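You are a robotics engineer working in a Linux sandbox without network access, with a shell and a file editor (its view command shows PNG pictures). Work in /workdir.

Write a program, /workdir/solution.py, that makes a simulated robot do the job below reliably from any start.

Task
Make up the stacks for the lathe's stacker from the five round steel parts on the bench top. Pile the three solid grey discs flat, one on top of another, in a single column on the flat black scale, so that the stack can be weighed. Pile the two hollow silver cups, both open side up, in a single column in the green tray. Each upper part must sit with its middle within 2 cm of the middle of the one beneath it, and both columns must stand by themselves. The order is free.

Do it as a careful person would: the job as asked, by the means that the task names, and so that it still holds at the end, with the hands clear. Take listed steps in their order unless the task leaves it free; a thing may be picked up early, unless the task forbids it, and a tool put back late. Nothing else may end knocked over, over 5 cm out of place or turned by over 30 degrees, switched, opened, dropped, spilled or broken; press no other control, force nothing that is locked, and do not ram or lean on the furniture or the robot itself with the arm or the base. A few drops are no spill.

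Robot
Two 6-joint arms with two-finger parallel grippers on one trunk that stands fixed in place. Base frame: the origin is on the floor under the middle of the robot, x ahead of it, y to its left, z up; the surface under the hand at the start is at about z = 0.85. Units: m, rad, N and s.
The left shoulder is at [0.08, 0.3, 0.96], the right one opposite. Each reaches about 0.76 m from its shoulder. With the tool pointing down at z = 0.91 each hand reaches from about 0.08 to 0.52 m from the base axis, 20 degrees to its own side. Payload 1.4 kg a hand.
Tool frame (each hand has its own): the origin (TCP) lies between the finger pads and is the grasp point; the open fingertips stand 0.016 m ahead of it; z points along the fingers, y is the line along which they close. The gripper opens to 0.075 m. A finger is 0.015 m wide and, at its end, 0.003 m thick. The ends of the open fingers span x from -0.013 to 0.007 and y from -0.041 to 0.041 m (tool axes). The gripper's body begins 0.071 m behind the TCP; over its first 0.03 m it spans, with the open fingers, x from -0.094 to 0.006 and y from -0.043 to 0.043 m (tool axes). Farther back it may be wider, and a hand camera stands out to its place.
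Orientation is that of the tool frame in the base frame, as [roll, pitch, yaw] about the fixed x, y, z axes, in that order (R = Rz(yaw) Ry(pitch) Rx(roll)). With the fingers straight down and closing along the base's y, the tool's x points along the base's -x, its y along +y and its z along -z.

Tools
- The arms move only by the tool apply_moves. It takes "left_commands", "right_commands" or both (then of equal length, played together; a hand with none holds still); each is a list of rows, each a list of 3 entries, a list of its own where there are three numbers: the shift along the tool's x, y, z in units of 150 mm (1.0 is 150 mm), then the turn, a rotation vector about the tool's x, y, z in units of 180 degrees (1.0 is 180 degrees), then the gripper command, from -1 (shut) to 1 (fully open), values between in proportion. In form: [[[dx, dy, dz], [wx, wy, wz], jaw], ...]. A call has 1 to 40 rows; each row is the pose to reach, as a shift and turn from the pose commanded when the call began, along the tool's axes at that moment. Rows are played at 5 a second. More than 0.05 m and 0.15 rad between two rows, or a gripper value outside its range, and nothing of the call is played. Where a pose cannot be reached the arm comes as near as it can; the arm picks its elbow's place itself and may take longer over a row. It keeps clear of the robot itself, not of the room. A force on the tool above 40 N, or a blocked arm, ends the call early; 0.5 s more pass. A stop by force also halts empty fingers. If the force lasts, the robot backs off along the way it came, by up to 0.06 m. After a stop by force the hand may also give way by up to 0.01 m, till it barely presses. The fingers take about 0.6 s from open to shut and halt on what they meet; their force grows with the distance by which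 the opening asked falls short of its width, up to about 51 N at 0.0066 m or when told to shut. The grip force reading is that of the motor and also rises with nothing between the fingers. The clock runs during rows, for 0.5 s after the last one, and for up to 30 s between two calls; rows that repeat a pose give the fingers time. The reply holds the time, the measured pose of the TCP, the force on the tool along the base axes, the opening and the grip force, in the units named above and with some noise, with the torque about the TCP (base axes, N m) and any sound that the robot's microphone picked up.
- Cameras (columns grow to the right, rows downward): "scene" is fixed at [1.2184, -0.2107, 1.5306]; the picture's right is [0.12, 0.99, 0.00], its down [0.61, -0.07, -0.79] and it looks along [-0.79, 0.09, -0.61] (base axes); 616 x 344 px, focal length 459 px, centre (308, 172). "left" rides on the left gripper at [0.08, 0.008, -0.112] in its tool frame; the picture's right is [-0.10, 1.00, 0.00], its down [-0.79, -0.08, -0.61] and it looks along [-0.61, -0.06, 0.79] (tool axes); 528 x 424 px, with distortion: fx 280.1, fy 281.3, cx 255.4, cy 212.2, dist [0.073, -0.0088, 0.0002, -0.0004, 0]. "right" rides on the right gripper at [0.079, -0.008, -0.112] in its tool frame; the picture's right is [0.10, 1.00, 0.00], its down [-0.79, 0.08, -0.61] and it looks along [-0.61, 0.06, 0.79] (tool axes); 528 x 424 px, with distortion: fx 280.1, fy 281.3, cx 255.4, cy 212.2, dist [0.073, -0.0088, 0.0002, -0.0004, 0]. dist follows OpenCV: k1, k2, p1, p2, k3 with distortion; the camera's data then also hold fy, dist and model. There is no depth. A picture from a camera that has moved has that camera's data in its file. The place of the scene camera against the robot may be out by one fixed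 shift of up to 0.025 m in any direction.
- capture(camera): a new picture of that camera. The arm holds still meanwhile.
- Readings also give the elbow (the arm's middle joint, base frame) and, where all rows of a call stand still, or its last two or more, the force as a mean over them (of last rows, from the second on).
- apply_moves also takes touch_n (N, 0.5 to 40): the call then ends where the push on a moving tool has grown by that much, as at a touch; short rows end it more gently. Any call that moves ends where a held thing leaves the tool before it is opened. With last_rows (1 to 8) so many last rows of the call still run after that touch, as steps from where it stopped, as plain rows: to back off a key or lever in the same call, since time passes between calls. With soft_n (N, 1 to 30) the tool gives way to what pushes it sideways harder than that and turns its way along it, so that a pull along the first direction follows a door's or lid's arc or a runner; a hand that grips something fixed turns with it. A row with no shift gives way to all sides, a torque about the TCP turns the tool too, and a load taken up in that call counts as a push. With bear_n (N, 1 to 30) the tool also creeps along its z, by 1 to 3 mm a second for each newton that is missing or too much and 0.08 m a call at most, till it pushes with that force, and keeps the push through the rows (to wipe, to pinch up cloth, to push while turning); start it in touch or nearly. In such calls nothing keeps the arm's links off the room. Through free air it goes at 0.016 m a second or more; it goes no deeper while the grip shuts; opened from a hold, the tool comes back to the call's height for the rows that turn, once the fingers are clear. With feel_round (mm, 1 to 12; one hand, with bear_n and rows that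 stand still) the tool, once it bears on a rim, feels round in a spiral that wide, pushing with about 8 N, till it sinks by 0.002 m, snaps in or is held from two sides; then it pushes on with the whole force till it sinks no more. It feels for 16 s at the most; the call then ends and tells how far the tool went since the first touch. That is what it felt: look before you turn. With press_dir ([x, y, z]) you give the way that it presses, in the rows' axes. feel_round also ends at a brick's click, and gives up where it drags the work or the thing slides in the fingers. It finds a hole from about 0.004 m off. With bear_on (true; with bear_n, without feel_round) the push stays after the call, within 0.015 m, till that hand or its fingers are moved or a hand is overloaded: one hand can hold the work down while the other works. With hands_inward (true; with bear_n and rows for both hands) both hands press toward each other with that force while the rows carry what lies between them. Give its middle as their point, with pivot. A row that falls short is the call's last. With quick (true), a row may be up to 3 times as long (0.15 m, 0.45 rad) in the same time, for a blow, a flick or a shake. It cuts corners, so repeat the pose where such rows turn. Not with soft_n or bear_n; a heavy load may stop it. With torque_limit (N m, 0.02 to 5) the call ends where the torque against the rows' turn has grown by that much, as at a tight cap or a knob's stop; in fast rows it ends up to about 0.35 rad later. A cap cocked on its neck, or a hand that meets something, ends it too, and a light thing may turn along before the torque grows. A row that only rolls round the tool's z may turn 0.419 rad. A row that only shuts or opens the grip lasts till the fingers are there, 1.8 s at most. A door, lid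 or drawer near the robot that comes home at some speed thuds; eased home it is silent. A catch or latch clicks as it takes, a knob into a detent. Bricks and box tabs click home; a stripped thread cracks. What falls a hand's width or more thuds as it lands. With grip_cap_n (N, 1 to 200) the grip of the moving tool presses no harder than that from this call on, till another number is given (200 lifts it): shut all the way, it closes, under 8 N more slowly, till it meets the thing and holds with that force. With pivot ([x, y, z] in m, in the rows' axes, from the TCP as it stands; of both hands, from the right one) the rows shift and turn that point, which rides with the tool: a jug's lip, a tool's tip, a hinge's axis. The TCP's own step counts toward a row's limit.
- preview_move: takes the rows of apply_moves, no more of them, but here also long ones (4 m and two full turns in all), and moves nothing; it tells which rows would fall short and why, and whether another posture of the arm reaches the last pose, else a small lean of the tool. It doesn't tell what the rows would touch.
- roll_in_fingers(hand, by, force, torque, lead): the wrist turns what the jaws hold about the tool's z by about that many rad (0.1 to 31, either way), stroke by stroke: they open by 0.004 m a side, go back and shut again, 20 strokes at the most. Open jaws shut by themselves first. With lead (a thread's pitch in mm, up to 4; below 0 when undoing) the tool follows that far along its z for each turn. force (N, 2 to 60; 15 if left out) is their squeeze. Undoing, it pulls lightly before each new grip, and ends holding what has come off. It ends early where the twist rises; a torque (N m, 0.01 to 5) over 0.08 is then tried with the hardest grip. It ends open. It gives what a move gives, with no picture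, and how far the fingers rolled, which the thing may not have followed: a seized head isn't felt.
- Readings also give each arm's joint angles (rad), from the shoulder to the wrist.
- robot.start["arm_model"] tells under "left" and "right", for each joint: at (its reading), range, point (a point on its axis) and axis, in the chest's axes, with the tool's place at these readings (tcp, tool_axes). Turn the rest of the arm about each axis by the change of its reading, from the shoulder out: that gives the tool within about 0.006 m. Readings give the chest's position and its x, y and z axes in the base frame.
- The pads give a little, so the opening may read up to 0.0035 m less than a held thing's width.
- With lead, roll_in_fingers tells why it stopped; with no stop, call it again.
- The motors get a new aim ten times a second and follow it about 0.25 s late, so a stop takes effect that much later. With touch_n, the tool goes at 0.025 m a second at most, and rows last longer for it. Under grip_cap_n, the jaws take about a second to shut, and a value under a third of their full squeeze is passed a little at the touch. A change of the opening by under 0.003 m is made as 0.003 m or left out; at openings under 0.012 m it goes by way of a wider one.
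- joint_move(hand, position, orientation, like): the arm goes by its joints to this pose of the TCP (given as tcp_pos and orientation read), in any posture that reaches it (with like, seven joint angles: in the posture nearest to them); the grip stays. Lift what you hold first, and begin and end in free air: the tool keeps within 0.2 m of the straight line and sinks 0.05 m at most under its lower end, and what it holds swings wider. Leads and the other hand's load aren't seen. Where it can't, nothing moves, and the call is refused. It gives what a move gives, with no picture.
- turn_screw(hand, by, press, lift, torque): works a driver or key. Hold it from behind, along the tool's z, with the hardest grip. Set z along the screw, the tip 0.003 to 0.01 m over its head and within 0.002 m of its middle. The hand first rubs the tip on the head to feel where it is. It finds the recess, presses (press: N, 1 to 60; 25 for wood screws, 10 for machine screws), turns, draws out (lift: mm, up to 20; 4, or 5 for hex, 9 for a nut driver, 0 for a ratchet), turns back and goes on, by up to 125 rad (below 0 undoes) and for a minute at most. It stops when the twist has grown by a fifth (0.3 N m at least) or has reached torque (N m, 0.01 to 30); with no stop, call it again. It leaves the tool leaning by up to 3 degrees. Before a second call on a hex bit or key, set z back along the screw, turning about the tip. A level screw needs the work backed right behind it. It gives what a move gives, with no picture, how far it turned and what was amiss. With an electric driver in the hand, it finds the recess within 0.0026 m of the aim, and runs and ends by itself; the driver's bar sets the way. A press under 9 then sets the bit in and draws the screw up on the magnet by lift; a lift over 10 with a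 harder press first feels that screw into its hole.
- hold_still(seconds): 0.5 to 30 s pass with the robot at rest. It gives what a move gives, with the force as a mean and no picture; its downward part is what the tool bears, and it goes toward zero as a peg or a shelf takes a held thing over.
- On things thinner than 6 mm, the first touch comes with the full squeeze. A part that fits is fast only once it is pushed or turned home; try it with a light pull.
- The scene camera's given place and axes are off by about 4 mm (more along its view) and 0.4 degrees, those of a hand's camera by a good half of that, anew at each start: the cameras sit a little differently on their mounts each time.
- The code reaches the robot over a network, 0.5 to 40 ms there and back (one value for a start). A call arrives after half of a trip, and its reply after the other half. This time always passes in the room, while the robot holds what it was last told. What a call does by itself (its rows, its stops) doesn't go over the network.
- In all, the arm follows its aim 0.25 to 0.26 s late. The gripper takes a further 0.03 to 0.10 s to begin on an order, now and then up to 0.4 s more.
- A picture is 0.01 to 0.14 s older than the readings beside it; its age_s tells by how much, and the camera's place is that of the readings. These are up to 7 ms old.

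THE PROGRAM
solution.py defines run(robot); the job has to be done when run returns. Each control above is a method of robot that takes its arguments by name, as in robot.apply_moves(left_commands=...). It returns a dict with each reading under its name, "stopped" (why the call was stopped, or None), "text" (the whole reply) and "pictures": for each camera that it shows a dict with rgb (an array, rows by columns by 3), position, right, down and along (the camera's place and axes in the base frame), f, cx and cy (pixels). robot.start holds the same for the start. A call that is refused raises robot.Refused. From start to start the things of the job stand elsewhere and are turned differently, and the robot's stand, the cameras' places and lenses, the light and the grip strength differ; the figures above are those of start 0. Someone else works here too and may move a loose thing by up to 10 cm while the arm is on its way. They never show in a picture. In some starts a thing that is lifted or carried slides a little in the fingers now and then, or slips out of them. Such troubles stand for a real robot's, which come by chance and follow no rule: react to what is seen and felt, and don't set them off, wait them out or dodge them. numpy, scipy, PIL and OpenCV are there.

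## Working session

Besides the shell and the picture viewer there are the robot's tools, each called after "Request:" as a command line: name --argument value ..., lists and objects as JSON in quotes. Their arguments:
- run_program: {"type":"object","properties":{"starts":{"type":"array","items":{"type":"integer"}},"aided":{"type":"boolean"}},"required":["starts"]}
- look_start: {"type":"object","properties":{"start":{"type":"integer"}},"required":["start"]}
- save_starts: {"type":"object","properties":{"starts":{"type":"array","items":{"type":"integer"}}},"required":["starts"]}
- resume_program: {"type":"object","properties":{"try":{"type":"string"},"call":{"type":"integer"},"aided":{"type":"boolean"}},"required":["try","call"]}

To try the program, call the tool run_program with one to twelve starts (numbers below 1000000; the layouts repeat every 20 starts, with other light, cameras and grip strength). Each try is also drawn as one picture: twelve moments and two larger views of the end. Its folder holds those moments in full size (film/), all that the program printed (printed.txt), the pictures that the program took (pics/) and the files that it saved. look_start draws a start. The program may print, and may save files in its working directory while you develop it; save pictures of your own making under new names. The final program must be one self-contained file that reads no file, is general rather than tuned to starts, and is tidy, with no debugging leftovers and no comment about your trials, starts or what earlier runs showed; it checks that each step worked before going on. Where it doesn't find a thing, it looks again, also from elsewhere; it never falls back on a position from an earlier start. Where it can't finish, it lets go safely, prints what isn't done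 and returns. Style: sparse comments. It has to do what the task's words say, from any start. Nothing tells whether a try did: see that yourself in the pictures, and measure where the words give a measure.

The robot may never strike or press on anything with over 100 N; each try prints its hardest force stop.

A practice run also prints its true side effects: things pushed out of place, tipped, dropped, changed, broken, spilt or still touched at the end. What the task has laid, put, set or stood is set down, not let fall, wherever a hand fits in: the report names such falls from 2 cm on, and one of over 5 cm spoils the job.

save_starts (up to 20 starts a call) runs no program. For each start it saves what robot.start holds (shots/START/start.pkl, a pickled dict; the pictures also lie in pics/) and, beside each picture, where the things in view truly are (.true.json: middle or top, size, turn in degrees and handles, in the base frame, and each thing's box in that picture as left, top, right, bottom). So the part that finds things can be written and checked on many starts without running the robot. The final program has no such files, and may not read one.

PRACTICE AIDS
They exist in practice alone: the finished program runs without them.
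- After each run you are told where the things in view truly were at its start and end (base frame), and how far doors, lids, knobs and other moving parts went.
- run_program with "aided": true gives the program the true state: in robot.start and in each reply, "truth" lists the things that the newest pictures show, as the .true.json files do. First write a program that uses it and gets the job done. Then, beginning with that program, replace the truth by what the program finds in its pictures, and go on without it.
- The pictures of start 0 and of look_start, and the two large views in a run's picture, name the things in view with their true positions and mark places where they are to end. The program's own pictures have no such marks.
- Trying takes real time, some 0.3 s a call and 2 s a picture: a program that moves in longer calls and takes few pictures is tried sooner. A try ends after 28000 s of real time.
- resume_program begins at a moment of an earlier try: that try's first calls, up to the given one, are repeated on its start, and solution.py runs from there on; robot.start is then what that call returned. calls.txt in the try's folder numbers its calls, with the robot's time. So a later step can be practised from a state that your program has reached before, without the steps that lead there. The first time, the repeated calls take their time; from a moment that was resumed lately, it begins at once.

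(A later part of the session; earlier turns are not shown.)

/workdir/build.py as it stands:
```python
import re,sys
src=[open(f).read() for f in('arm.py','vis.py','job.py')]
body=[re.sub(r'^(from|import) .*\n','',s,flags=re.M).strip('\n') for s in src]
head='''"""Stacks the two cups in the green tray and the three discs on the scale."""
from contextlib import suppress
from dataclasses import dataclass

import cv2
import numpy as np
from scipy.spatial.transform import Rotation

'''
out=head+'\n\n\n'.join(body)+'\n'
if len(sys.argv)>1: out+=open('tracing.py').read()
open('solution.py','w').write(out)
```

```bash
cd /workdir && ls && wc -l arm.py vis.py job.py build.py && cat arm.py
```

```text
arm.py
arm_old.py
build.py
collect.py
dev.py
drops.py
job.py
kin.py
mkdrop.sh
pics
runs
sheet.py
shots
solution.py
start0
tracing.py
v
vis.py
  191 arm.py
  259 vis.py
  505 job.py
   15 build.py
  970 total
import numpy as np
from scipy.spatial.transform import Rotation

UP = np.array([0.0, 0.0, 1.0])
JOINTS = [0, 1, 3, 4, 5, 6]
FRICTION = np.array([0.004, 0.012, 0.009, 0.008, 0.005, 0.005])
SOFTNESS = np.array([0.0, 1 / 80, 1 / 80, 1 / 12, 1 / 12, 1 / 12])


class Trouble(Exception):
    pass


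def unit(v):
    return v / np.linalg.norm(v, axis=-1, keepdims=True)


def flat(v):
    return v * [1, 1, 0]


def apart(a, b):
    return np.linalg.norm(flat(a - b), axis=-1)


def turn(v):
    return Rotation.from_rotvec(v).as_matrix()


def turn_of(R):
    return Rotation.from_matrix(R).as_rotvec()


def hand_axes(heading, tilt):
    """Fingers closing level, pointing down but for a tilt toward the heading."""
    c, s, C, S = np.cos(heading), np.sin(heading), np.cos(tilt), np.sin(tilt)
    return np.array([[-C * c, -C * s, -S], [-s, c, 0], [S * c, S * s, -C]]).T


class Arm:
    """Steers one soft arm by its joints, ahead of friction and sag.

    p and R are the tool's pose as read, put right by the offset and twist that the hand camera has shown.
    """

    def __init__(self, robot, name):
        self.robot, self.name = robot, name
        model, chest = robot.start["arm_model"][name], np.array(robot.start["chest position"])
        self.at = np.array(model["at"])[JOINTS]
        self.points = np.array(model["point"])[JOINTS] + chest
        self.axes = unit(np.array(model["axis"])[JOINTS])
        self.limits = np.array(model["range"])[JOINTS].T
        self.tcp = np.array(model["tcp"]) + chest
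        self.tool = turn(turn_of(np.array(model["tool_axes"]).T))
        self.offset, self.twist = np.zeros(3), np.eye(3)
        self.jaw, self.load, self.bias, self.friction = 1.0, 0.0, np.zeros(6), FRICTION
        self.read(robot.start)
        self.command = self.q.copy()

    @property
    def p(self):
        return self.read_p + self.offset

    @property
    def R(self):
        return self.read_R @ self.twist

    def read(self, reply):
        self.read_p = np.array(reply[self.name + "_tcp_pos"])
        self.read_R = Rotation.from_euler("xyz", reply[self.name + "_orientation"]).as_matrix()
        self.opening = reply[self.name + "_opening"]
        self.q = self.ik(self.read_p, self.read_R, np.array(reply[self.name + "_joint angles"])[JOINTS])[0]

    def call(self, control, **arguments):
        try:
            reply = control(**arguments)
        except self.robot.Refused as refusal:
            raise Trouble(str(refusal))
        self.read(reply)
        return reply["stopped"]

    def fk(self, q):
        R, t, axes, points = np.eye(3), np.zeros(3), [], []
        for Q, axis, point in zip(turn(self.axes * (q - self.at)[:, None]), self.axes, self.points):
            axes.append(R @ axis)
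            points.append(R @ point + t)
            t, R = t + R @ (point - Q @ point), R @ Q
        p = R @ self.tcp + t
        return p, R @ self.tool, np.vstack([np.cross(axes, p - np.array(points)).T, np.array(axes).T])

    def ik(self, p, R, q):
        q = np.array(q, float)
        weight = np.array([1, 1, 1, 0.1, 0.1, 0.1])
        for _ in range(20):
            at, axes, J = self.fk(q)
            e, J = np.r_[p - at, turn_of(R @ axes.T)] * weight, J * weight[:, None]
            if np.abs(e).max() < 1e-5:
                break
            step = np.linalg.solve(J.T @ J + 1e-6 * np.eye(6), J.T @ e)
            q += step * min(1.0, 0.4 / np.abs(step).max())
            q[2] = max(q[2], 0.3)
        return q, np.abs(e).max() < 1e-3

    def bearing(self, p):
        return np.arctan2(*(p - self.points[0])[1::-1])

    def covers(self, p):
        return apart(p, self.points[0]) < 0.76 and abs(self.bearing(p)) < 1.1

    def strain(self, p, R):
        """Zero for an easy pose; grows toward a straight elbow, the joints' limits and a load held far out."""
        q, reached = self.ik(p - self.offset, R @ self.twist.T, [0.0, 0.5, 1.2, 0.9, 1.57, 0.0])
        room = np.minimum(q - self.limits[0], self.limits[1] - q).min()
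        if not reached or room < 0.02:
            return np.inf
        excess = np.array([(0.85 - q[2]) / 0.1, (0.15 - room) / 0.05, (self.load * apart(p, self.points[1]) - 3.2) / 0.1])
        return np.sum(np.maximum(excess, 0) ** 2)

    def sag(self, q, load):
        return -load * SOFTNESS * self.fk(q)[2][2]

    def play(self, commands):
        path = [self.command]
        for q in commands:
            (p, R, _), (at, axes, _) = self.fk(path[-1]), self.fk(q)
            pieces = int(max(np.linalg.norm(at - p) / 0.04, np.linalg.norm(turn_of(R.T @ axes)) / 0.12)) + 1
            path += list(np.linspace(path[-1], q, pieces + 1)[1:])
        for first in range(1, len(path), 40):
            p, R, _ = self.fk(self.command)
            rows = [[(R.T @ (at - p) / 0.15).tolist(), (turn_of(R.T @ axes) / np.pi).tolist(), self.jaw]
                    for at, axes, _ in map(self.fk, path[first:first + 40])]
            stopped = self.call(self.robot.apply_moves, **{self.name + "_commands": rows})
            self.command = path[first + len(rows) - 1]
            if stopped:
                self.load = self.load if self.holds() else 0.0
                self.command = self.q - self.sag(self.q, self.load)
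                self.jump(*self.fk(self.command)[:2])
                raise Trouble(stopped)

    def move(self, p, R, step=0.025, load=None, learn=True):
        """Goes straight to a pose while the weight borne changes to load. Learn only in free air."""
        load = self.load if load is None else load
        shift, spin = p - self.p, turn_of(R @ self.R.T)
        goal, reached = self.ik(self.read_p + shift, turn(spin) @ self.read_R, self.q)
        if not reached or goal[2] < min(0.45, self.q[2] - 0.02):
            raise Trouble("a pose is out of reach")
        angle = max(np.linalg.norm(spin), np.abs(goal - self.q).max())
        n = 2 + int(1.4 * max(np.linalg.norm(shift) / step, angle / 0.09, abs(load - self.load) / 1.3))
        q, commands = self.q, []
        lead = self.command - q + self.sag(q, self.load) + self.bias
        for t in np.sin(np.arange(1, n + 1) / n * np.pi / 2) ** 2:
            new = self.ik(self.read_p + t * shift, turn(t * spin) @ self.read_R, q)[0]
            way = np.clip((new - q) / 0.001, -1, 1)
            lead += np.abs(way) * (np.sign(way) * self.friction - lead)
            q = new
            command = q + lead - self.bias - self.sag(q, self.load + t * (load - self.load))
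            commands.append(np.clip(command, self.limits[0] + 0.02, self.limits[1] - 0.02))
        before, self.load = self.q, load
        self.play(commands + commands[-1:])
        if learn and self.q[2] > 0.65:
            lag = self.q - self.command - self.sag(self.q, load) - self.bias
            sliding = (np.abs(self.q - before) > 0.004) & (lead * np.sign(way) > 0.9 * self.friction)
            error = np.where(sliding, lag + lead, lag - np.clip(lag, -self.friction, self.friction))
            self.bias = np.clip(self.bias + 0.6 * error, -0.06, 0.06)
            self.friction = np.clip(self.friction - 0.2 * sliding * np.sign(way) * error, 0.3 * FRICTION, 1.5 * FRICTION)

    def near(self, p, R, tolerance):
        """Whether the tool is at this pose, above all along the line on which the fingers close."""
        error = np.abs((p - self.p) @ R)
        return error[1] < tolerance and error.max() < 1.6 * tolerance and np.linalg.norm(turn_of(R.T @ self.R)) < 0.12

    def settle(self, p, R):
        for _ in range(3):
            self.move(p, R, 0.015)
            if np.abs(p - self.p).max() < 0.0025:
                break

    def jump(self, p, R):
        """Goes by joint_move, which also makes the commanded pose known again."""
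        angles = Rotation.from_matrix(R).as_euler("xyz")
        q = self.ik(p, R, self.q)[0]
        self.call(self.robot.joint_move, hand=self.name, position=p.tolist(), orientation=angles.tolist(),
                  like=np.insert(q, 2, 0.0).tolist())
        self.command, self.bias = q, np.zeros(6)

    def grip(self, jaw):
        self.jaw = jaw
        self.play([self.command] * 6)

    def holds(self):
        return self.jaw < 0 and self.opening > 0.02
```

```bash
cd /workdir && cat vis.py
```

```text
from dataclasses import dataclass

import cv2
import numpy as np
from arm import *

BENCH = 0.85
RADIUS = 0.03
HEIGHT = {"disc": 0.028, "cup": 0.027}
# Edges of a part: radius, depth below its top, and the arc that shows (degrees from the side facing the eye).
ARCS = {
    "disc": [(0.0298, 0.0012, -90, 90), (0.0286, 0.0, -80, 80), (0.0292, 0.0002, 80, 280), (0.0298, 0.0272, -90, 90)],
    "cup": [(0.0300, 0.0012, -90, 90), (0.0300, 0.0012, 80, 280), (0.0288, 0.0, -70, 70), (0.0256, 0.0, -70, 70),
            (0.0246, 0.0008, 55, 305), (0.0300, 0.0135, -70, 70), (0.0300, 0.0163, -80, 80),
            (0.0298, 0.0262, -90, 90), (0.0245, 0.0200, 130, 230)],
}
ATTITUDES = [turn(2 * np.pi * i / n * UP) @ turn([0, lean, 0]) @ UP
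             for lean, n in ((0, 1), (0.42, 6), (0.92, 8), (1.5, 10)) for i in range(n)]
BOX = np.array([0.11, 0.085])
BOX_TOP = {"scale": 0.018, "tray": 0.055}
BOX_FLOOR = {"scale": 0.018, "tray": 0.004}


@dataclass
class Part:
    kind: str
    top: np.ndarray
    axis: np.ndarray
    score: float = 0.0

    @property
    def middle(self):
        return self.top - self.axis * HEIGHT[self.kind] / 2

    @property
    def lean(self):
        return np.arccos(min(self.axis[2], 1.0))

    @property
    def lowest(self):
        return self.middle[2] - HEIGHT[self.kind] / 2 * abs(self.axis[2]) - RADIUS * np.sin(self.lean)

    def moved(self, p, R):
        return Part(self.kind, p + R @ self.top, R @ self.axis, self.score)


@dataclass
class Box:
    kind: str
    foot: np.ndarray
    yaw: float
    score: float = 0.0

    def outside(self, points):
        """Signed distance from the outline, seen from above."""
        excess = np.abs(((points - self.foot) @ turn(self.yaw * UP))[..., :2]) - BOX
        return np.linalg.norm(np.maximum(excess, 0), axis=-1) + np.minimum(excess.max(-1), 0)


def sample(image, uv):
    flat = uv.reshape(-1, 2).astype(np.float32)
    pad = -len(flat) % 1024
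    grid = np.vstack([flat, np.zeros((pad, 2), np.float32)]).reshape(-1, 1024, 2)
    out = cv2.remap(image, grid, None, cv2.INTER_LINEAR)
    return out.reshape(len(flat) + pad, -1)[:len(flat)].reshape(uv.shape[:-1] + image.shape[2:])


class View:
    """A picture with its camera, which is turned by twist about pivot and then shifted."""

    def __init__(self, picture, shift=np.zeros(3), pivot=np.zeros(3), twist=np.eye(3)):
        self.rgb = picture["rgb"].astype(np.float32)
        self.eye = shift + pivot + twist @ (np.array(picture["position"]) - pivot)
        self.axes = twist @ turn(turn_of(np.array([picture["right"], picture["down"], picture["along"]]).T))
        self.focal = np.array([picture["f"], picture.get("fy", picture["f"])])
        self.centre = np.array([picture["cx"], picture["cy"]])
        self.dist = np.array(picture.get("dist", np.zeros(5)), float)
        self.clear = np.ones(self.rgb.shape[:2], np.float32)
        red, green, blue = np.moveaxis(cv2.GaussianBlur(self.rgb, (0, 0), 0.7), 2, 0)
        self.green = np.clip(((green - np.maximum(red, blue)) / (green + 10) - 0.06) / 0.14, 0, 1)
        self.off_tray = 1 - cv2.erode(self.green, np.ones((7, 7), np.uint8))
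        self.fields = {}

    def project(self, points):
        local = (points - self.eye) @ self.axes
        xy = local[..., :2] / np.maximum(local[..., 2:], 0.01)
        r2 = np.minimum((xy * xy).sum(-1, keepdims=True), 2.0)
        return xy * (1 + r2 * (self.dist[0] + r2 * self.dist[1])) * self.focal + self.centre

    def hide(self, points):
        hull = cv2.convexHull(self.project(points).round().astype(np.int32))
        cv2.fillConvexPoly(self.clear, hull, 0)
        cv2.polylines(self.clear, [hull], True, 0, 7)
        self.fields = {}

    def edges(self, kind, blur=None):
        """Edge direction as a double-angle vector: raw, or blurred and of length near 1 on a clear edge."""
        source = "green" if kind == "tray" else "rgb"
        if source not in self.fields:
            image = 80 * self.green if kind == "tray" else cv2.GaussianBlur(self.rgb, (0, 0), 0.7)
            gx, gy = (np.atleast_3d(cv2.Scharr(image, -1, *d)) / 32 for d in ((1, 0), (0, 1)))
            xx, yy, xy = (gx * gx).mean(2), (gy * gy).mean(2), (gx * gy).mean(2)
            noise = 4 * np.percentile(xx + yy, 35) + (100 if kind == "tray" else 4)
            self.fields[source] = np.dstack([xx - yy, 2 * xy]) * (self.clear / noise)[..., None]
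        raw = self.fields[source]
        if blur is None:
            return raw
        if (source, blur) not in self.fields:
            power = np.linalg.norm(raw, axis=2)
            shading = 1 + 4 * cv2.erode(power, np.ones((7, 7), np.uint8))
            field = raw / (np.sqrt(power + shading) * (np.sqrt(power) + np.sqrt(shading)))[..., None]
            self.fields[source, blur] = cv2.GaussianBlur(field, (0, 0), blur) if blur else field
        return self.fields[source, blur]

    def trace(self, points, tangents):
        uv = self.project(points)
        along = unit(self.project(points + 1e-3 * tangents) - uv + 1e-9)
        return uv, along[..., ::-1] * [1, -1]

    def match(self, kind, outline, blur=0.0):
        """How well edges bear the outline out. What is blanked, or may be behind the tray's wall, counts less."""
        uv, normal = self.trace(*outline)
        seen = sample(self.clear * self.off_tray if kind == "cup" else self.clear, uv)
        return (strength(self.edges(kind, blur), uv, normal) * seen).mean(-1) / (0.3 + 0.7 * seen.mean(-1))

    def fit(self, kind, shape, spread, widths=(3, 3, 2, 2, 1.5, 1, 1, 1)):
        """Pulls the outline shape(x) onto the picture's edges; x starts at zero, with this prior spread."""
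        x, spread = np.zeros(len(spread)), np.array(spread)
        for width in widths:
            uv, normal = self.trace(*shape(x))
            J = np.stack([((self.project(shape(x + 0.01 * d)[0]) - uv) * normal).sum(-1) * 100
                          for d in np.diag(spread)], -1)
            t = np.linspace(-2.5, 2.5, 21) * width
            raw = strength(self.edges(kind), uv[:, None] + t[:, None] * normal[:, None], normal[:, None])
            pull = np.maximum(raw, 0) * np.exp(-0.5 * (t / width) ** 2) + 1e-6
            miss = (pull * t).sum(1) / pull.sum(1)
            weight = pull.max(1) / (pull.max(1) + 2) / (1 + (miss / width) ** 2) / (0.5 + width) ** 2
            x += 1.4 * spread * np.linalg.solve(J.T @ (J * weight[:, None]) + np.eye(len(x)),
                                                J.T @ (weight * miss) - x / spread)
        return x, float(self.match(kind, shape(x)))


def strength(field, uv, normal):
    value = sample(field, uv)
    return (value[..., 0] * (normal[..., 0] ** 2 - normal[..., 1] ** 2)
            + value[..., 1] * 2 * normal[..., 0] * normal[..., 1])


def part_outline(kind, tops, axis, eye, n):
    """Points and tangents along the edges that parts with these top middles show to the eye."""
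    away = eye - tops
    away = away - (away @ axis)[..., None] * axis
    u = unit(away)[..., None, :]
    v = np.cross(axis, u)
    limb = np.arccos(np.minimum(RADIUS / np.linalg.norm(away, axis=-1), 0.9))[..., None, None]
    points, tangents = [], []
    for radius, depth, first, last in ARCS[kind]:
        quarter = limb if first < 0 and depth > 0.002 else np.full_like(limb, np.pi / 2)
        angle = np.linspace(first, last, n * (last - first) // 180)[:, None] / 90 * quarter
        points.append(radius * (np.cos(angle) * u + np.sin(angle) * v) - depth * axis)
        tangents.append(np.cos(angle) * v - np.sin(angle) * u)
    depth = np.linspace(0.004, 0.023, n // 3)[:, None]
    for side in (-1, 1):
        points.append(RADIUS * (np.cos(limb) * u + side * np.sin(limb) * v) - depth * axis)
        tangents.append(np.broadcast_to(axis, points[-1].shape))
    return tops[..., None, :] + np.concatenate(points, -2), np.concatenate(tangents, -2)


def box_outline(kind, feet, yaw, eye, n):
    points, tangents = [], []
    for side in range(4):
        out, along, _ = turn((yaw + side * np.pi / 2) * UP).T
        facing = (eye - feet) @ out > BOX[side % 2]
        middle = feet + BOX[side % 2] * out + np.where(facing, 0.002, BOX_TOP[kind])[..., None] * UP
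        points.append(middle[..., None, :] + np.linspace(-0.8, 0.8, n)[:, None] * BOX[1 - side % 2] * along)
        tangents.append(np.broadcast_to(along, points[-1].shape))
    return np.concatenate(points, -2), np.concatenate(tangents, -2)


def lattice(centre, reach, steps):
    lines = [np.linspace(-r, r, 2 * round(r / s) + 1) * (round(r / s) > 0) for r, s in zip(reach, steps)]
    return centre + np.stack(np.meshgrid(*lines), -1).reshape(-1, 3)


def peaks(points, scores, gap, count):
    scores = scores.copy()
    for _ in range(count):
        best = scores.argmax()
        yield best
        scores[np.linalg.norm(points - points[best], axis=1) < gap] = -1


def find_parts(view, kind, top, reach, axis=UP, lean=0.03, count=4):
    """Parts whose top lies within reach (x, y, z) of top, best first."""
    distance = np.linalg.norm(top - view.eye)
    pixel = distance / view.focal[0]
    step = max(0.0015, 2.2 * pixel, np.sqrt(reach[0] * reach[1]) / 70)
    tops = lattice(top, reach, (step, step, 0.05 * distance))
    blur = round(0.55 * step / pixel, 1) if pixel < 0.0015 else 0.8
    scores = np.concatenate([view.match(kind, part_outline(kind, some, axis, view.eye, 8), blur)
                             for some in np.array_split(tops, len(tops) // 4000 + 1)])
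    u = unit(np.cross(axis, [0.6, 0.8, 0.01]))
    tips = np.array([u, np.cross(axis, u)])
    found = []
    for guess in tops[list(peaks(tops, scores, max(0.008, 7 * step), count))]:
        x, score = view.fit(kind, lambda x: part_outline(kind, guess + x[:3], turn(x[3:] @ tips) @ axis, view.eye, 24),
                            [0.02, 0.02, min(0.01, reach[2]), lean, lean])
        part = Part(kind, guess + x[:3], turn(x[3:] @ tips) @ axis, score)
        # Seen edge-on, an outline matches any straight edge.
        edge_on = part.axis @ unit(view.eye - part.top) < min(0.25, axis @ unit(view.eye - top) - 0.15)
        if np.all(np.abs(part.top - top) < np.add(reach, 0.01)) and not edge_on:
            found.append(part)
    return distinct(found)


def resting(kind, point, axis):
    """The top of a part at point that lies on the bench, or a little above it, with this axis."""
    part = Part(kind, flat(point), axis)
    return part.top + HEIGHT[kind] / 2 * flat(axis) + (BENCH + 0.012 - part.lowest) * UP


def distinct(parts):
    kept = []
    for part in sorted(parts, key=lambda part: -part.score):
        if all(np.linalg.norm(part.top - other.top) > 0.05 for other in kept):
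            kept.append(part)
    return kept


def hollowness(view, part):
    angle = np.linspace(0, 2 * np.pi, 16, endpoint=False)[:, None]
    u = unit(np.cross(part.axis, [0.6, 0.8, 0.01]))
    ring = np.cos(angle) * u + np.sin(angle) * np.cross(part.axis, u)
    grey = sample(view.rgb, view.project(part.top + np.vstack([r * ring for r in (0.008, 0.014, 0.02)]))).mean(-1)
    return grey.std() / (grey.mean() + 1)


def find_box(view, kind, foot, reach, yaws, trust=0.0):
    """The best match, less trust for each metre that it lies from foot."""
    pixel = np.linalg.norm(foot - view.eye) / view.focal[0]
    step = max(0.004, 4 * pixel)
    feet = lattice(foot, (*reach[:2], 0), (step, step, 1))
    blur = round(0.7 * step / pixel, 1)
    scores = np.array([view.match(kind, box_outline(kind, feet, yaw, view.eye, 6), blur) for yaw in yaws])
    found = []
    for best in peaks(feet, scores.max(0), 0.03, 10):
        guess, yaw = feet[best], yaws[scores[:, best].argmax()]
        x, score = view.fit(kind, lambda x: box_outline(kind, guess + x[:3], yaw + x[3], view.eye, 24),
                            [0.02, 0.02, reach[2], 0.1], (5, 5, 4, 3, 2, 2, 1.5, 1))
        box = Box(kind, guess + x[:3], yaw + x[3], score)
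        face = lattice(np.zeros(3), (0.08, 0.06, 0), (0.02, 0.02, 1)) @ turn(box.yaw * UP).T
        uv = view.project(box.foot + face + BOX_TOP[kind] * UP)
        seen = sample(view.clear, uv) > 0.5
        if seen.sum() > 8:
            colour = sample(view.rgb, uv[seen])
            if (np.mean(sample(view.green, uv[seen])) > 0.4 if kind == "tray"
                    else np.median(np.ptp(colour, axis=1) / (colour.max(1) + 20)) < 0.3):
                found.append(box)
    return max(found, key=lambda box: box.score - trust * apart(box.foot, foot), default=None)
```

```bash
cd /workdir && sed -n 1,420p job.py
```

```text
from contextlib import suppress
from vis import *

COUNT = {"cup": 2, "disc": 3}
WEIGHT = {"cup": 2.8, "disc": 6.1}
HAND = {"cup": "right", "disc": "left"}
BOX_OF = {"cup": "tray", "disc": "scale"}
FAIR_MATCH = {"cup": 0.32, "disc": 0.4, "tray": 0.28, "scale": 0.35}
SURE_MATCH = {"cup": 0.42, "disc": 0.5}
SWEEP = {"cup": [(0.45, -0.05), (0.66, -0.08), (0.68, -0.26), (0.45, -0.24), (0.45, -0.44), (0.66, -0.46), (0.5, 0.12)],
         "disc": [(0.45, 0.22), (0.66, 0.2), (0.68, 0.38), (0.45, 0.42), (0.45, 0.02), (0.64, 0.02), (0.45, -0.15)]}
# Outer edges of the open hand and its camera, in tool axes.
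HAND_EDGES = [[(0.007, 0.041, 0.016), (0.005, 0.047, -0.015), (0.0, 0.066, -0.071)],
              [(-0.013, 0.041, 0.016), (-0.025, 0.047, -0.015), (-0.094, 0.066, -0.071)],
              [(0.0, 0.02, -0.075), (0.03, 0.005, -0.115), (0.095, 0.015, -0.107)]]
HAND_POINTS = np.vstack([np.linspace(a, b, 8) * [1, side, 1] for side in (-1, 1)
                         for edge in HAND_EDGES for a, b in zip(edge, edge[1:])])
CAMERA = np.array([0.08, 0.0, -0.112])
GRIP_DEPTH = 0.003
TILTS = (-0.35, 1.02)


def grip_point(part):
    return part.top - GRIP_DEPTH * part.axis


def level_tilt(grip):
    """The tilt of the hand at which the held part is level, and the nearest that the hand can take."""
    tilt = np.arctan2(-grip.axis[0], -grip.axis[2])
    return tilt, np.clip(tilt, *TILTS)


class Job:
    def __init__(self, robot):
        self.robot = robot
        self.arms = {name: Arm(robot, name) for name in ("left", "right")}
        self.columns = {kind: [] for kind in COUNT}
        self.boxes, self.loose, self.hints, self.mishaps, self.vacant = {}, [], [], [], []
        self.shift, self.held = np.zeros(3), None

    # Seeing

    def picture(self, arm):
        picture = self.robot.capture(camera=arm.name)["pictures"][arm.name]
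        return View(picture, arm.offset, arm.read_p, arm.R @ arm.read_R.T)

    def spot(self, view, part, reach, lean=0.03):
        found = find_parts(view, part.kind, part.top, reach, part.axis, lean, 6)
        return next((seen for seen in found if seen.score > FAIR_MATCH[part.kind]), None)

    def floor(self, point):
        levels = [BENCH + BOX_FLOOR[box.kind] for box in self.boxes.values() if box.outside(point) < 0]
        levels += [part.top[2] for column in self.columns.values() for part in column if apart(part.top, point) < RADIUS]
        return max(levels, default=BENCH)

    def survey(self):
        """Maps the bench with the scene camera."""
        for arm in self.arms.values():
            self.park(arm)
        view = View(self.robot.capture(camera="scene")["pictures"]["scene"], self.shift)
        middle, reach = np.array([0.56, 0.0, BENCH]), (0.24, 0.58, 0.002)
        for kind in BOX_TOP:
            box = find_box(view, kind, middle, reach, np.radians(np.arange(0, 180, 6)))
            if box and box.score > 0.42:
                self.boxes[kind] = box
        stacked = [part.top for column in self.columns.values() for part in column]
        self.loose = []
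        for part in find_parts(view, "disc", middle + HEIGHT["disc"] * UP, reach, lean=0.01, count=16):
            ray = (part.top - view.eye) / (part.top - view.eye)[2]
            if part.score > 0.36 and all(apart(top, part.top + ray * (top - part.top)[2]) > 0.055 for top in stacked):
                part.kind = "cup" if hollowness(view, part) > 0.11 else "disc"
                part.top += ray * (self.floor(part.top) - BENCH)
                if all(abs(box.outside(part.top)) > 0.022 for box in self.boxes.values()):
                    self.loose.append(part)
        best = self.loose[:sum(COUNT.values()) - len(stacked)]
        if best and best[-1].score > 0.4 and len(best) + len(stacked) == sum(COUNT.values()):
            for rank, part in enumerate(sorted(best, key=lambda part: -hollowness(view, part))):
                part.kind = "cup" if rank + len(self.columns["cup"]) < COUNT["cup"] else "disc"

    def rebase(self, by):
        """Shifts all that the scene camera gave, to agree with a hand camera."""
        self.shift = self.shift + flat(by)
        for part in self.loose:
            part.top = part.top + flat(by)
        for box in self.boxes.values():
            box.foot = box.foot + flat(by)

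    def calibrate(self, arm, view, part):
        """A part that lies flat shows how far the hand's readings are off. Gives the part as it then stands."""
        twist, before, first = np.cross(part.axis @ arm.R, arm.read_R[2]), arm.R, not arm.offset.any()
        if part.lean > 0.19 or np.linalg.norm(twist) > 0.17:
            return part
        arm.twist = turn(twist if first else (twist + turn_of(arm.twist)) / 2)
        eye, top = arm.p + (np.array([view.eye, part.top]) - arm.p) @ before @ arm.R.T
        short = self.floor(top) + HEIGHT[part.kind] - top[2]
        if np.linalg.norm(top - arm.p) > 0.09:
            # From afar, the distance is less sure than the height of the hand.
            top += (top - eye) / (top - eye)[2] * (short if short > -0.012 else 0)
        elif abs(arm.offset[2] + short) < 0.03 and (first or abs(short) < 0.022):
            arm.offset, top = arm.offset + short * UP, top + short * UP
        return Part(part.kind, top, UP, part.score)

    def look_at(self, arm, point, swing=0.0):
        heading = arm.bearing(point) + swing
        ahead = np.array([np.cos(heading), np.sin(heading), 0])
        poses = [(point + 0.12 * UP - back * ahead, hand_axes(heading, tilt))
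                 for back in (0.08, 0.13, 0.2) for tilt in np.radians([14, 22, 30, 38])]
        p, R = next((pose for pose in poses if arm.strain(*pose) < 1), poses[5])
        arm.move(self.reachable(arm, p + self.overlook(p, R, point) * UP, R), R, 0.035)
        return self.picture(arm)

    def is_loose(self, view, part):
        stacked = any(apart(part.top, column[-1].top) < 0.04 and part.top[2] < column[-1].top[2] + 0.014
                      for column in self.columns.values() if column)
        return not stacked and (hollowness(view, part) > 0.12) == (part.kind == "cup")

    def fallen_near(self, arm, view, kind, point):
        """Searches for a part in any attitude; it has to show alike from two sides."""
        views = [view] + [self.look_at(arm, point, swing) for swing in (0.6, -0.6)]
        for view in views:
            guesses = [part for axis in ATTITUDES if axis @ unit(view.eye - point) > 0.15
                       for part in find_parts(view, kind, resting(kind, point, axis), (0.11, 0.11, 0.02), axis, 0.2, 4)
                       if part.score > FAIR_MATCH[kind] and self.is_loose(view, part)]
            pairs = [(part, self.spot(other, part, (0.015, 0.015, 0.015)))
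                     for part in guesses for other in views if other is not view]
            alike = [(min(part.score, seen.score) - 0.1 * min(part.lean, 0.5), part) for part, seen in pairs
                     if seen and seen.axis @ part.axis > np.cos(0.2)]
            if alike:
                return max(alike, key=lambda pair: pair[0])[1]
        return None

    def loose_near(self, arm, kind, point):
        view = self.look_at(arm, point)
        parts = [part for part in find_parts(view, kind, point, (0.11, 0.11, 0.03), lean=0.06, count=10)
                 if part.score > SURE_MATCH[kind] and self.is_loose(view, part)]
        if parts:
            return self.calibrate(arm, view, min(parts, key=lambda part: apart(part.top, point)))
        return self.fallen_near(arm, view, kind, point)

    def places_to_look(self, arm, kind):
        while self.hints:
            yield self.hints.pop()
        self.survey()
        likely = [part for part in self.loose if part.kind == kind][:COUNT[kind] - len(self.columns[kind])]
        yield from sorted((part.top for part in likely), key=lambda top: apart(top, arm.points[0]))
        yield from reversed(self.mishaps)
        yield from [part.top for part in self.loose if not any(part is other for other in likely)]
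        yield from (np.array([x, y, BENCH + HEIGHT[kind]]) for x, y in SWEEP[kind])

    def find_loose(self, arm, kind):
        for point in filter(arm.covers, self.places_to_look(arm, kind)):
            part = self.loose_near(arm, kind, point)
            if part and apart(part.top, point) > 0.05:
                part = self.loose_near(arm, kind, part.top)
            if part:
                return part
        return None

    def find_container(self, arm, kind):
        """Looks for the scale or tray with the hand camera, where the scene camera did not show it."""
        for x, y in SWEEP[kind]:
            point = np.array([x, y, BENCH])
            box = find_box(self.look_at(arm, point + 0.1 * UP), BOX_OF[kind], point, (0.13, 0.13, 0.01),
                           np.radians(np.arange(0, 180, 4)))
            if box and box.score > 0.5:
                self.boxes[box.kind] = box
                return
        raise Trouble(f"the {BOX_OF[kind]} is not to be seen")

    # Planning

    def obstacles(self, points, own):
        """For each thing around, how far the points lie beside it, and its top. The hand works at own."""
        parts = self.loose + [column[-1] for column in self.columns.values() if column]
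        for part in parts:
            if apart(part.top, own) > 0.045:
                yield apart(points, part.top) - RADIUS, part.top[2]
        for box in self.boxes.values():
            beside = box.outside(points)
            if box.kind == "tray" and box.outside(own) < 0:
                beside = np.abs(beside - 0.015) - 0.018
            yield beside, BENCH + BOX_TOP[box.kind]

    def clearance(self, p, R):
        points = p + HAND_POINTS @ R.T + 0.008 * (HAND_POINTS[:, 2:] > -0.03) * UP
        gap = points[:, 2].min() - BENCH
        for beside, top in self.obstacles(points, p):
            above = points[:, 2] - top
            outside = np.hypot(np.maximum(beside, 0), np.maximum(above, 0))
            gap = min(gap, (outside + np.minimum(np.maximum(beside, above), 0)).min())
        return gap

    def best_heading(self, arm, p, tilt, axis=UP):
        """The cost and the axes of the best way to hold the hand at p, with this tilt against the axis."""
        bearing, options = arm.bearing(p), []
        frame = turn(np.arccos(min(axis[2], 1.0)) * unit(np.cross(UP, axis) + 1e-9))
        for swing in np.radians(np.arange(-180, 180, 15)):
            R = frame @ hand_axes(bearing + swing, tilt)
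            askew = np.arccos(np.clip(R[:, 1] @ hand_axes(bearing, 0)[:, 1], -1, 1))
            if askew < 1.6:
                options.append(((max(0.0, 0.016 - self.clearance(p, R)) / 0.004) ** 2 + (askew / 0.6) ** 2, R))
        best = (np.inf, hand_axes(bearing, tilt))
        for cost, R in sorted(options, key=lambda option: option[0]):
            if cost < best[0]:
                best = min(best, (cost + arm.strain(p + 0.045 * UP, R), R), key=lambda option: option[0])
        return best

    def base(self, kind):
        """The middle of the face on which the next part is to stand."""
        if self.columns[kind]:
            return self.columns[kind][-1].top
        box = self.boxes[BOX_OF[kind]]
        # Far out, the hand would tilt so much that its camera met the tray's rim.
        inward = flat(self.arms[HAND[kind]].points[0] - box.foot)
        inward = unit(inward) * np.clip(np.linalg.norm(inward) - 0.565, 0, 0.025)
        return flat(box.foot) + inward + (BENCH + BOX_FLOOR[box.kind]) * UP

    def plan(self, arm, part):
        """The hand's axes for the grasp. One tilt against the part has to suit both ends of its way."""
        release = self.base(part.kind) + (HEIGHT[part.kind] - GRIP_DEPTH) * UP
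        options = []
        for tilt in np.radians(np.arange(-42, 83, 4) if part.lean > 0.19 else np.arange(6, 60, 4)):
            cost, R = self.best_heading(arm, grip_point(part), tilt, part.axis)
            cost += min(self.best_heading(arm, release, tilt)[0] if TILTS[0] < tilt < TILTS[1] else np.inf, 40)
            options.append((cost + ((tilt - 0.4) / 0.4) ** 2, R))
        cost, R = min(options, key=lambda option: option[0])
        if not np.isfinite(cost):
            raise Trouble(f"a {part.kind} is out of reach")
        return R

    def reachable(self, arm, p, R):
        """p, drawn toward the shoulder as far as the arm needs."""
        inward = unit(flat(arm.points[0] - p))
        return next((p + d * inward for d in np.arange(0, 0.18, 0.005) if arm.strain(p + d * inward, R) < 5), p)

    def overlook(self, p, R, top):
        """How much higher the hand has to be for its camera to see a part over the tray's rim."""
        if "tray" not in self.boxes:
            return 0.0
        share, foot = np.linspace(0.05, 1, 60), top - 0.03 * UP
        line = foot + share[:, None] * (p + R @ CAMERA - foot)
        at_rim = np.abs(self.boxes["tray"].outside(line)) < 0.005
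        return min(0.05, np.max((BENCH + BOX_TOP["tray"] - line[at_rim, 2]) / share[at_rim], initial=0.0))

    def over(self, arm, part, R):
        """Where the hand has the part in view, with the fingers just above it."""
        p = grip_point(part) + (0.042 + RADIUS * np.sin(part.lean)) * (UP - R[2, 1] * R[:, 1])
        return self.reachable(arm, p + self.overlook(p, R, part.top) * UP, R)

    # Acting

    def rise(self, arm, height, learn=True):
        if arm.p[2] < height - 0.005:
            arm.move(self.reachable(arm, flat(arm.p) + height * UP, arm.R), arm.R, 0.012, learn=learn)

    def lift(self, arm, kind):
        """Takes up the weight. Far out, the arm only manages that while it draws in."""
        outward = flat(arm.p - arm.points[1])
        draw = np.clip(np.linalg.norm(outward) - 3.3 / WEIGHT[kind], 0, 0.025)
        arm.move(arm.p + 0.017 * UP - draw * unit(outward), arm.R, 0.006, WEIGHT[kind], learn=False)

    def park(self, arm):
        home = np.array([0.24, 0.32 if arm.name == "left" else -0.32, 1.04])
        if np.linalg.norm(arm.read_p - home) > 0.03:
            self.rise(arm, 0.99)
            arm.move(home, hand_axes(0, 0.25), 0.035, learn=False)
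            arm.jump(home, hand_axes(0, 0.25))

    def sight(self, arm, part, reach):
        view = self.picture(arm)
        seen = self.spot(view, part, (reach, reach, reach))
        if not seen or apart(seen.top, part.top) > 1.5 * reach:
            self.hints.append(part.top)
            raise Trouble(f"the {part.kind} is not where it was")
        return self.calibrate(arm, view, seen)

    def approach(self, arm, part):
        """Brings the open fingers round the part, steering by the hand camera. Gives the part as last seen."""
        R = self.plan(arm, part)
        for _ in range(5):
            arm.settle(self.over(arm, part, R), R)
            part = self.sight(arm, part, 0.025)
            if arm.strain(grip_point(part) + 0.045 * UP, R) > 9 or abs(R[:, 1] @ part.axis) > 0.1:
                R = self.plan(arm, part)
            if arm.near(self.over(arm, part, R), R, 0.006):
                break
        else:
            raise Trouble(f"the hand does not get over the {part.kind}")
        for _ in range(4):
            arm.move(grip_point(part), R, 0.01, learn=False)
            if not self.overlook(arm.p, arm.R, part.top):
                part = self.sight(arm, part, 0.008)
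            if arm.near(grip_point(part), R, 0.004):
                return part
        raise Trouble(f"the fingers do not get round the {part.kind}")

    def grasp(self, arm, part):
        mapped = min(self.loose, key=lambda other: apart(other.top, part.top), default=None)
        if mapped and apart(mapped.top - self.shift, part.top) < 0.04 and part.lean < 0.19:
            self.rebase(part.top - mapped.top)
        part = self.approach(arm, part)
        self.hints.append(part.top)
        arm.grip(-1.0)
        if abs(arm.opening - 2 * RADIUS) > 0.007:
            arm.grip(1.0)
            raise Trouble(f"the grip on the {part.kind} is wrong")
        self.loose = [other for other in self.loose if apart(other.top, part.top) > 0.045]
        if all(box.outside(part.top) > RADIUS for box in self.boxes.values()):
            self.vacant.append(flat(part.top) + BENCH * UP)
        self.held = Part(part.kind, (part.top - arm.p) @ arm.R * [1, 0, 1], unit(part.axis @ arm.R * [1, 0, 1]))

    def carry(self, arm, base):
        """Brings the held part to just above base, no higher than the things on the way ask. Gives the hand's axes."""
        hang = arm.p[2] - self.held.moved(arm.p, arm.R).lowest
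        R = self.best_heading(arm, base + hang * UP, level_tilt(self.held)[1])[1]
        line = np.linspace(arm.p, base, 12)
        tops = [top for beside, top in self.obstacles(line, base) if beside.min() < 0.12]
        low = max(tops + [BENCH + 0.02]) + 0.022 + hang
        high = max(low, base[2] + 0.035 + hang)
        goal = flat(base - R @ self.held.middle) + high * UP
        share = 1 - 0.11 / max(apart(goal, arm.p), 0.11)
        self.rise(arm, low if share > 0.3 else high)
        if share > 0.3 and high > low + 0.01:
            between = turn(share * turn_of(R @ arm.R.T)) @ arm.R
            arm.move(self.reachable(arm, flat(arm.p + share * (goal - arm.p)) + high * UP, between), between)
        arm.move(self.reachable(arm, goal, R), R)
        return R

    def measure_grip(self, arm, view):
        """Finds where the held part sits now, in tool axes, and blanks it out of the view."""
        held = self.held.moved(arm.p, arm.R)
        held = self.spot(view, held, (0.012, 0.012, 0.012), 0.1) or held
        view.hide(part_outline(held.kind, held.top, held.axis, view.eye, 24)[0])
        self.held = held.moved(-arm.p @ arm.R, arm.R.T)
        return held

    def measure_base(self, view, kind):
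        column, box = self.columns[kind], self.boxes[BOX_OF[kind]]
        if column:
            top = self.spot(view, column[-1], (0.035, 0.035, 0.008)) or self.spot(view, column[-1], (0.11, 0.11, 0.008))
            if not top:
                raise Trouble(f"the {kind} column is not where it stood")
            column[-1] = Part(kind, top.top, UP)
        else:
            seen = find_box(view, box.kind, flat(box.foot) + BENCH * UP, (0.06, 0.06, 0.006),
                            box.yaw + np.radians([-4, 0, 4]), trust=4.0)
            if not seen or seen.score < FAIR_MATCH[box.kind]:
                raise Trouble(f"the {box.kind} is not where it stood")
            self.rebase(seen.foot - box.foot)
        return self.base(kind)

    def set_down(self, arm, base, R):
        """Lowers the held part until base bears it, and lets go."""
        held = self.held.moved(0, R)
        goal = base - flat(held.middle) - held.lowest * UP
        arm.settle(goal + 0.016 * UP, R)
        arm.move(goal + 0.003 * UP, R, 0.005, learn=False)
        for load in (0.0, -1.3, -2.6, -3.9):
            height = arm.p[2]
            arm.move(arm.p, arm.R, load=load, learn=False)
            if load and height - arm.p[2] < 0.002:
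                break
        if abs(arm.p[2] - goal[2]) > 0.016:
            raise Trouble(f"the {held.kind} does not come to rest at the right height")
        arm.move(arm.p, arm.R, load=0.0, learn=False)
        arm.grip(1.0)
        self.held = None
        self.rise(arm, arm.p[2] + 0.042, learn=False)

    def stack(self, arm, part):
        kind = part.kind
        self.grasp(arm, part)
        self.lift(arm, kind)
        base = self.base(kind)
        for _ in range(3):
            if np.ptp(level_tilt(self.held)) > 0.1:
                raise Trouble(f"the {kind} has to be laid flat first")
            R = self.carry(arm, base)
            if self.columns[kind]:
                self.rise(arm, arm.p[2] + self.overlook(arm.p, R, base))
            view = self.picture(arm)
            held = self.measure_grip(arm, view)
            base = self.measure_base(view, kind)
            if apart(base, held.middle) < 0.02 and held.lean < 0.06:
                break
        self.set_down(arm, base, R)
        placed = Part(kind, base + HEIGHT[kind] * UP, UP)
        self.hints = [placed.top]
        self.rise(arm, arm.p[2] + self.overlook(arm.p, R, placed.top))
        seen = self.stands(self.picture(arm), placed) or self.stands(self.look_at(arm, placed.top), placed)
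        if not seen:
            raise Trouble(f"the {kind} does not sit as it should")
        self.hints = []
        self.columns[kind].append(seen)

    def stands(self, view, part):
        """The part as the view shows it, if it stands flat in its place."""
        seen = self.spot(view, part, (0.025, 0.025, 0.012))
        if seen and apart(seen.top, part.top) < 0.013 and abs(seen.top[2] - part.top[2]) < 0.015 and seen.lean < 0.14:
            return Part(part.kind, seen.top, UP)
        return None

    def audit(self, arm, kind):
        """Strikes from the column's record what no longer stands in its place."""
        column = self.columns[kind]
        view = self.look_at(arm, column[-1].top) if column else None
        while column:
            seen = self.spot(view, column[-1], (0.03, 0.03, 0.035))
            if seen and seen.top[2] > column[-1].top[2] + 0.016:
                self.hints.append(seen.top)
                break
            if self.stands(view, column[-1]):
                break
            self.hints.append(column.pop().top)

    def put_back(self, arm):
        tilt = level_tilt(self.held)[1]
        place = min(self.vacant[::-1] or [flat(arm.p) + self.floor(arm.p) * UP],
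                    key=lambda place: self.best_heading(arm, place + 0.025 * UP, tilt)[0])
        if arm.load < 1:
```

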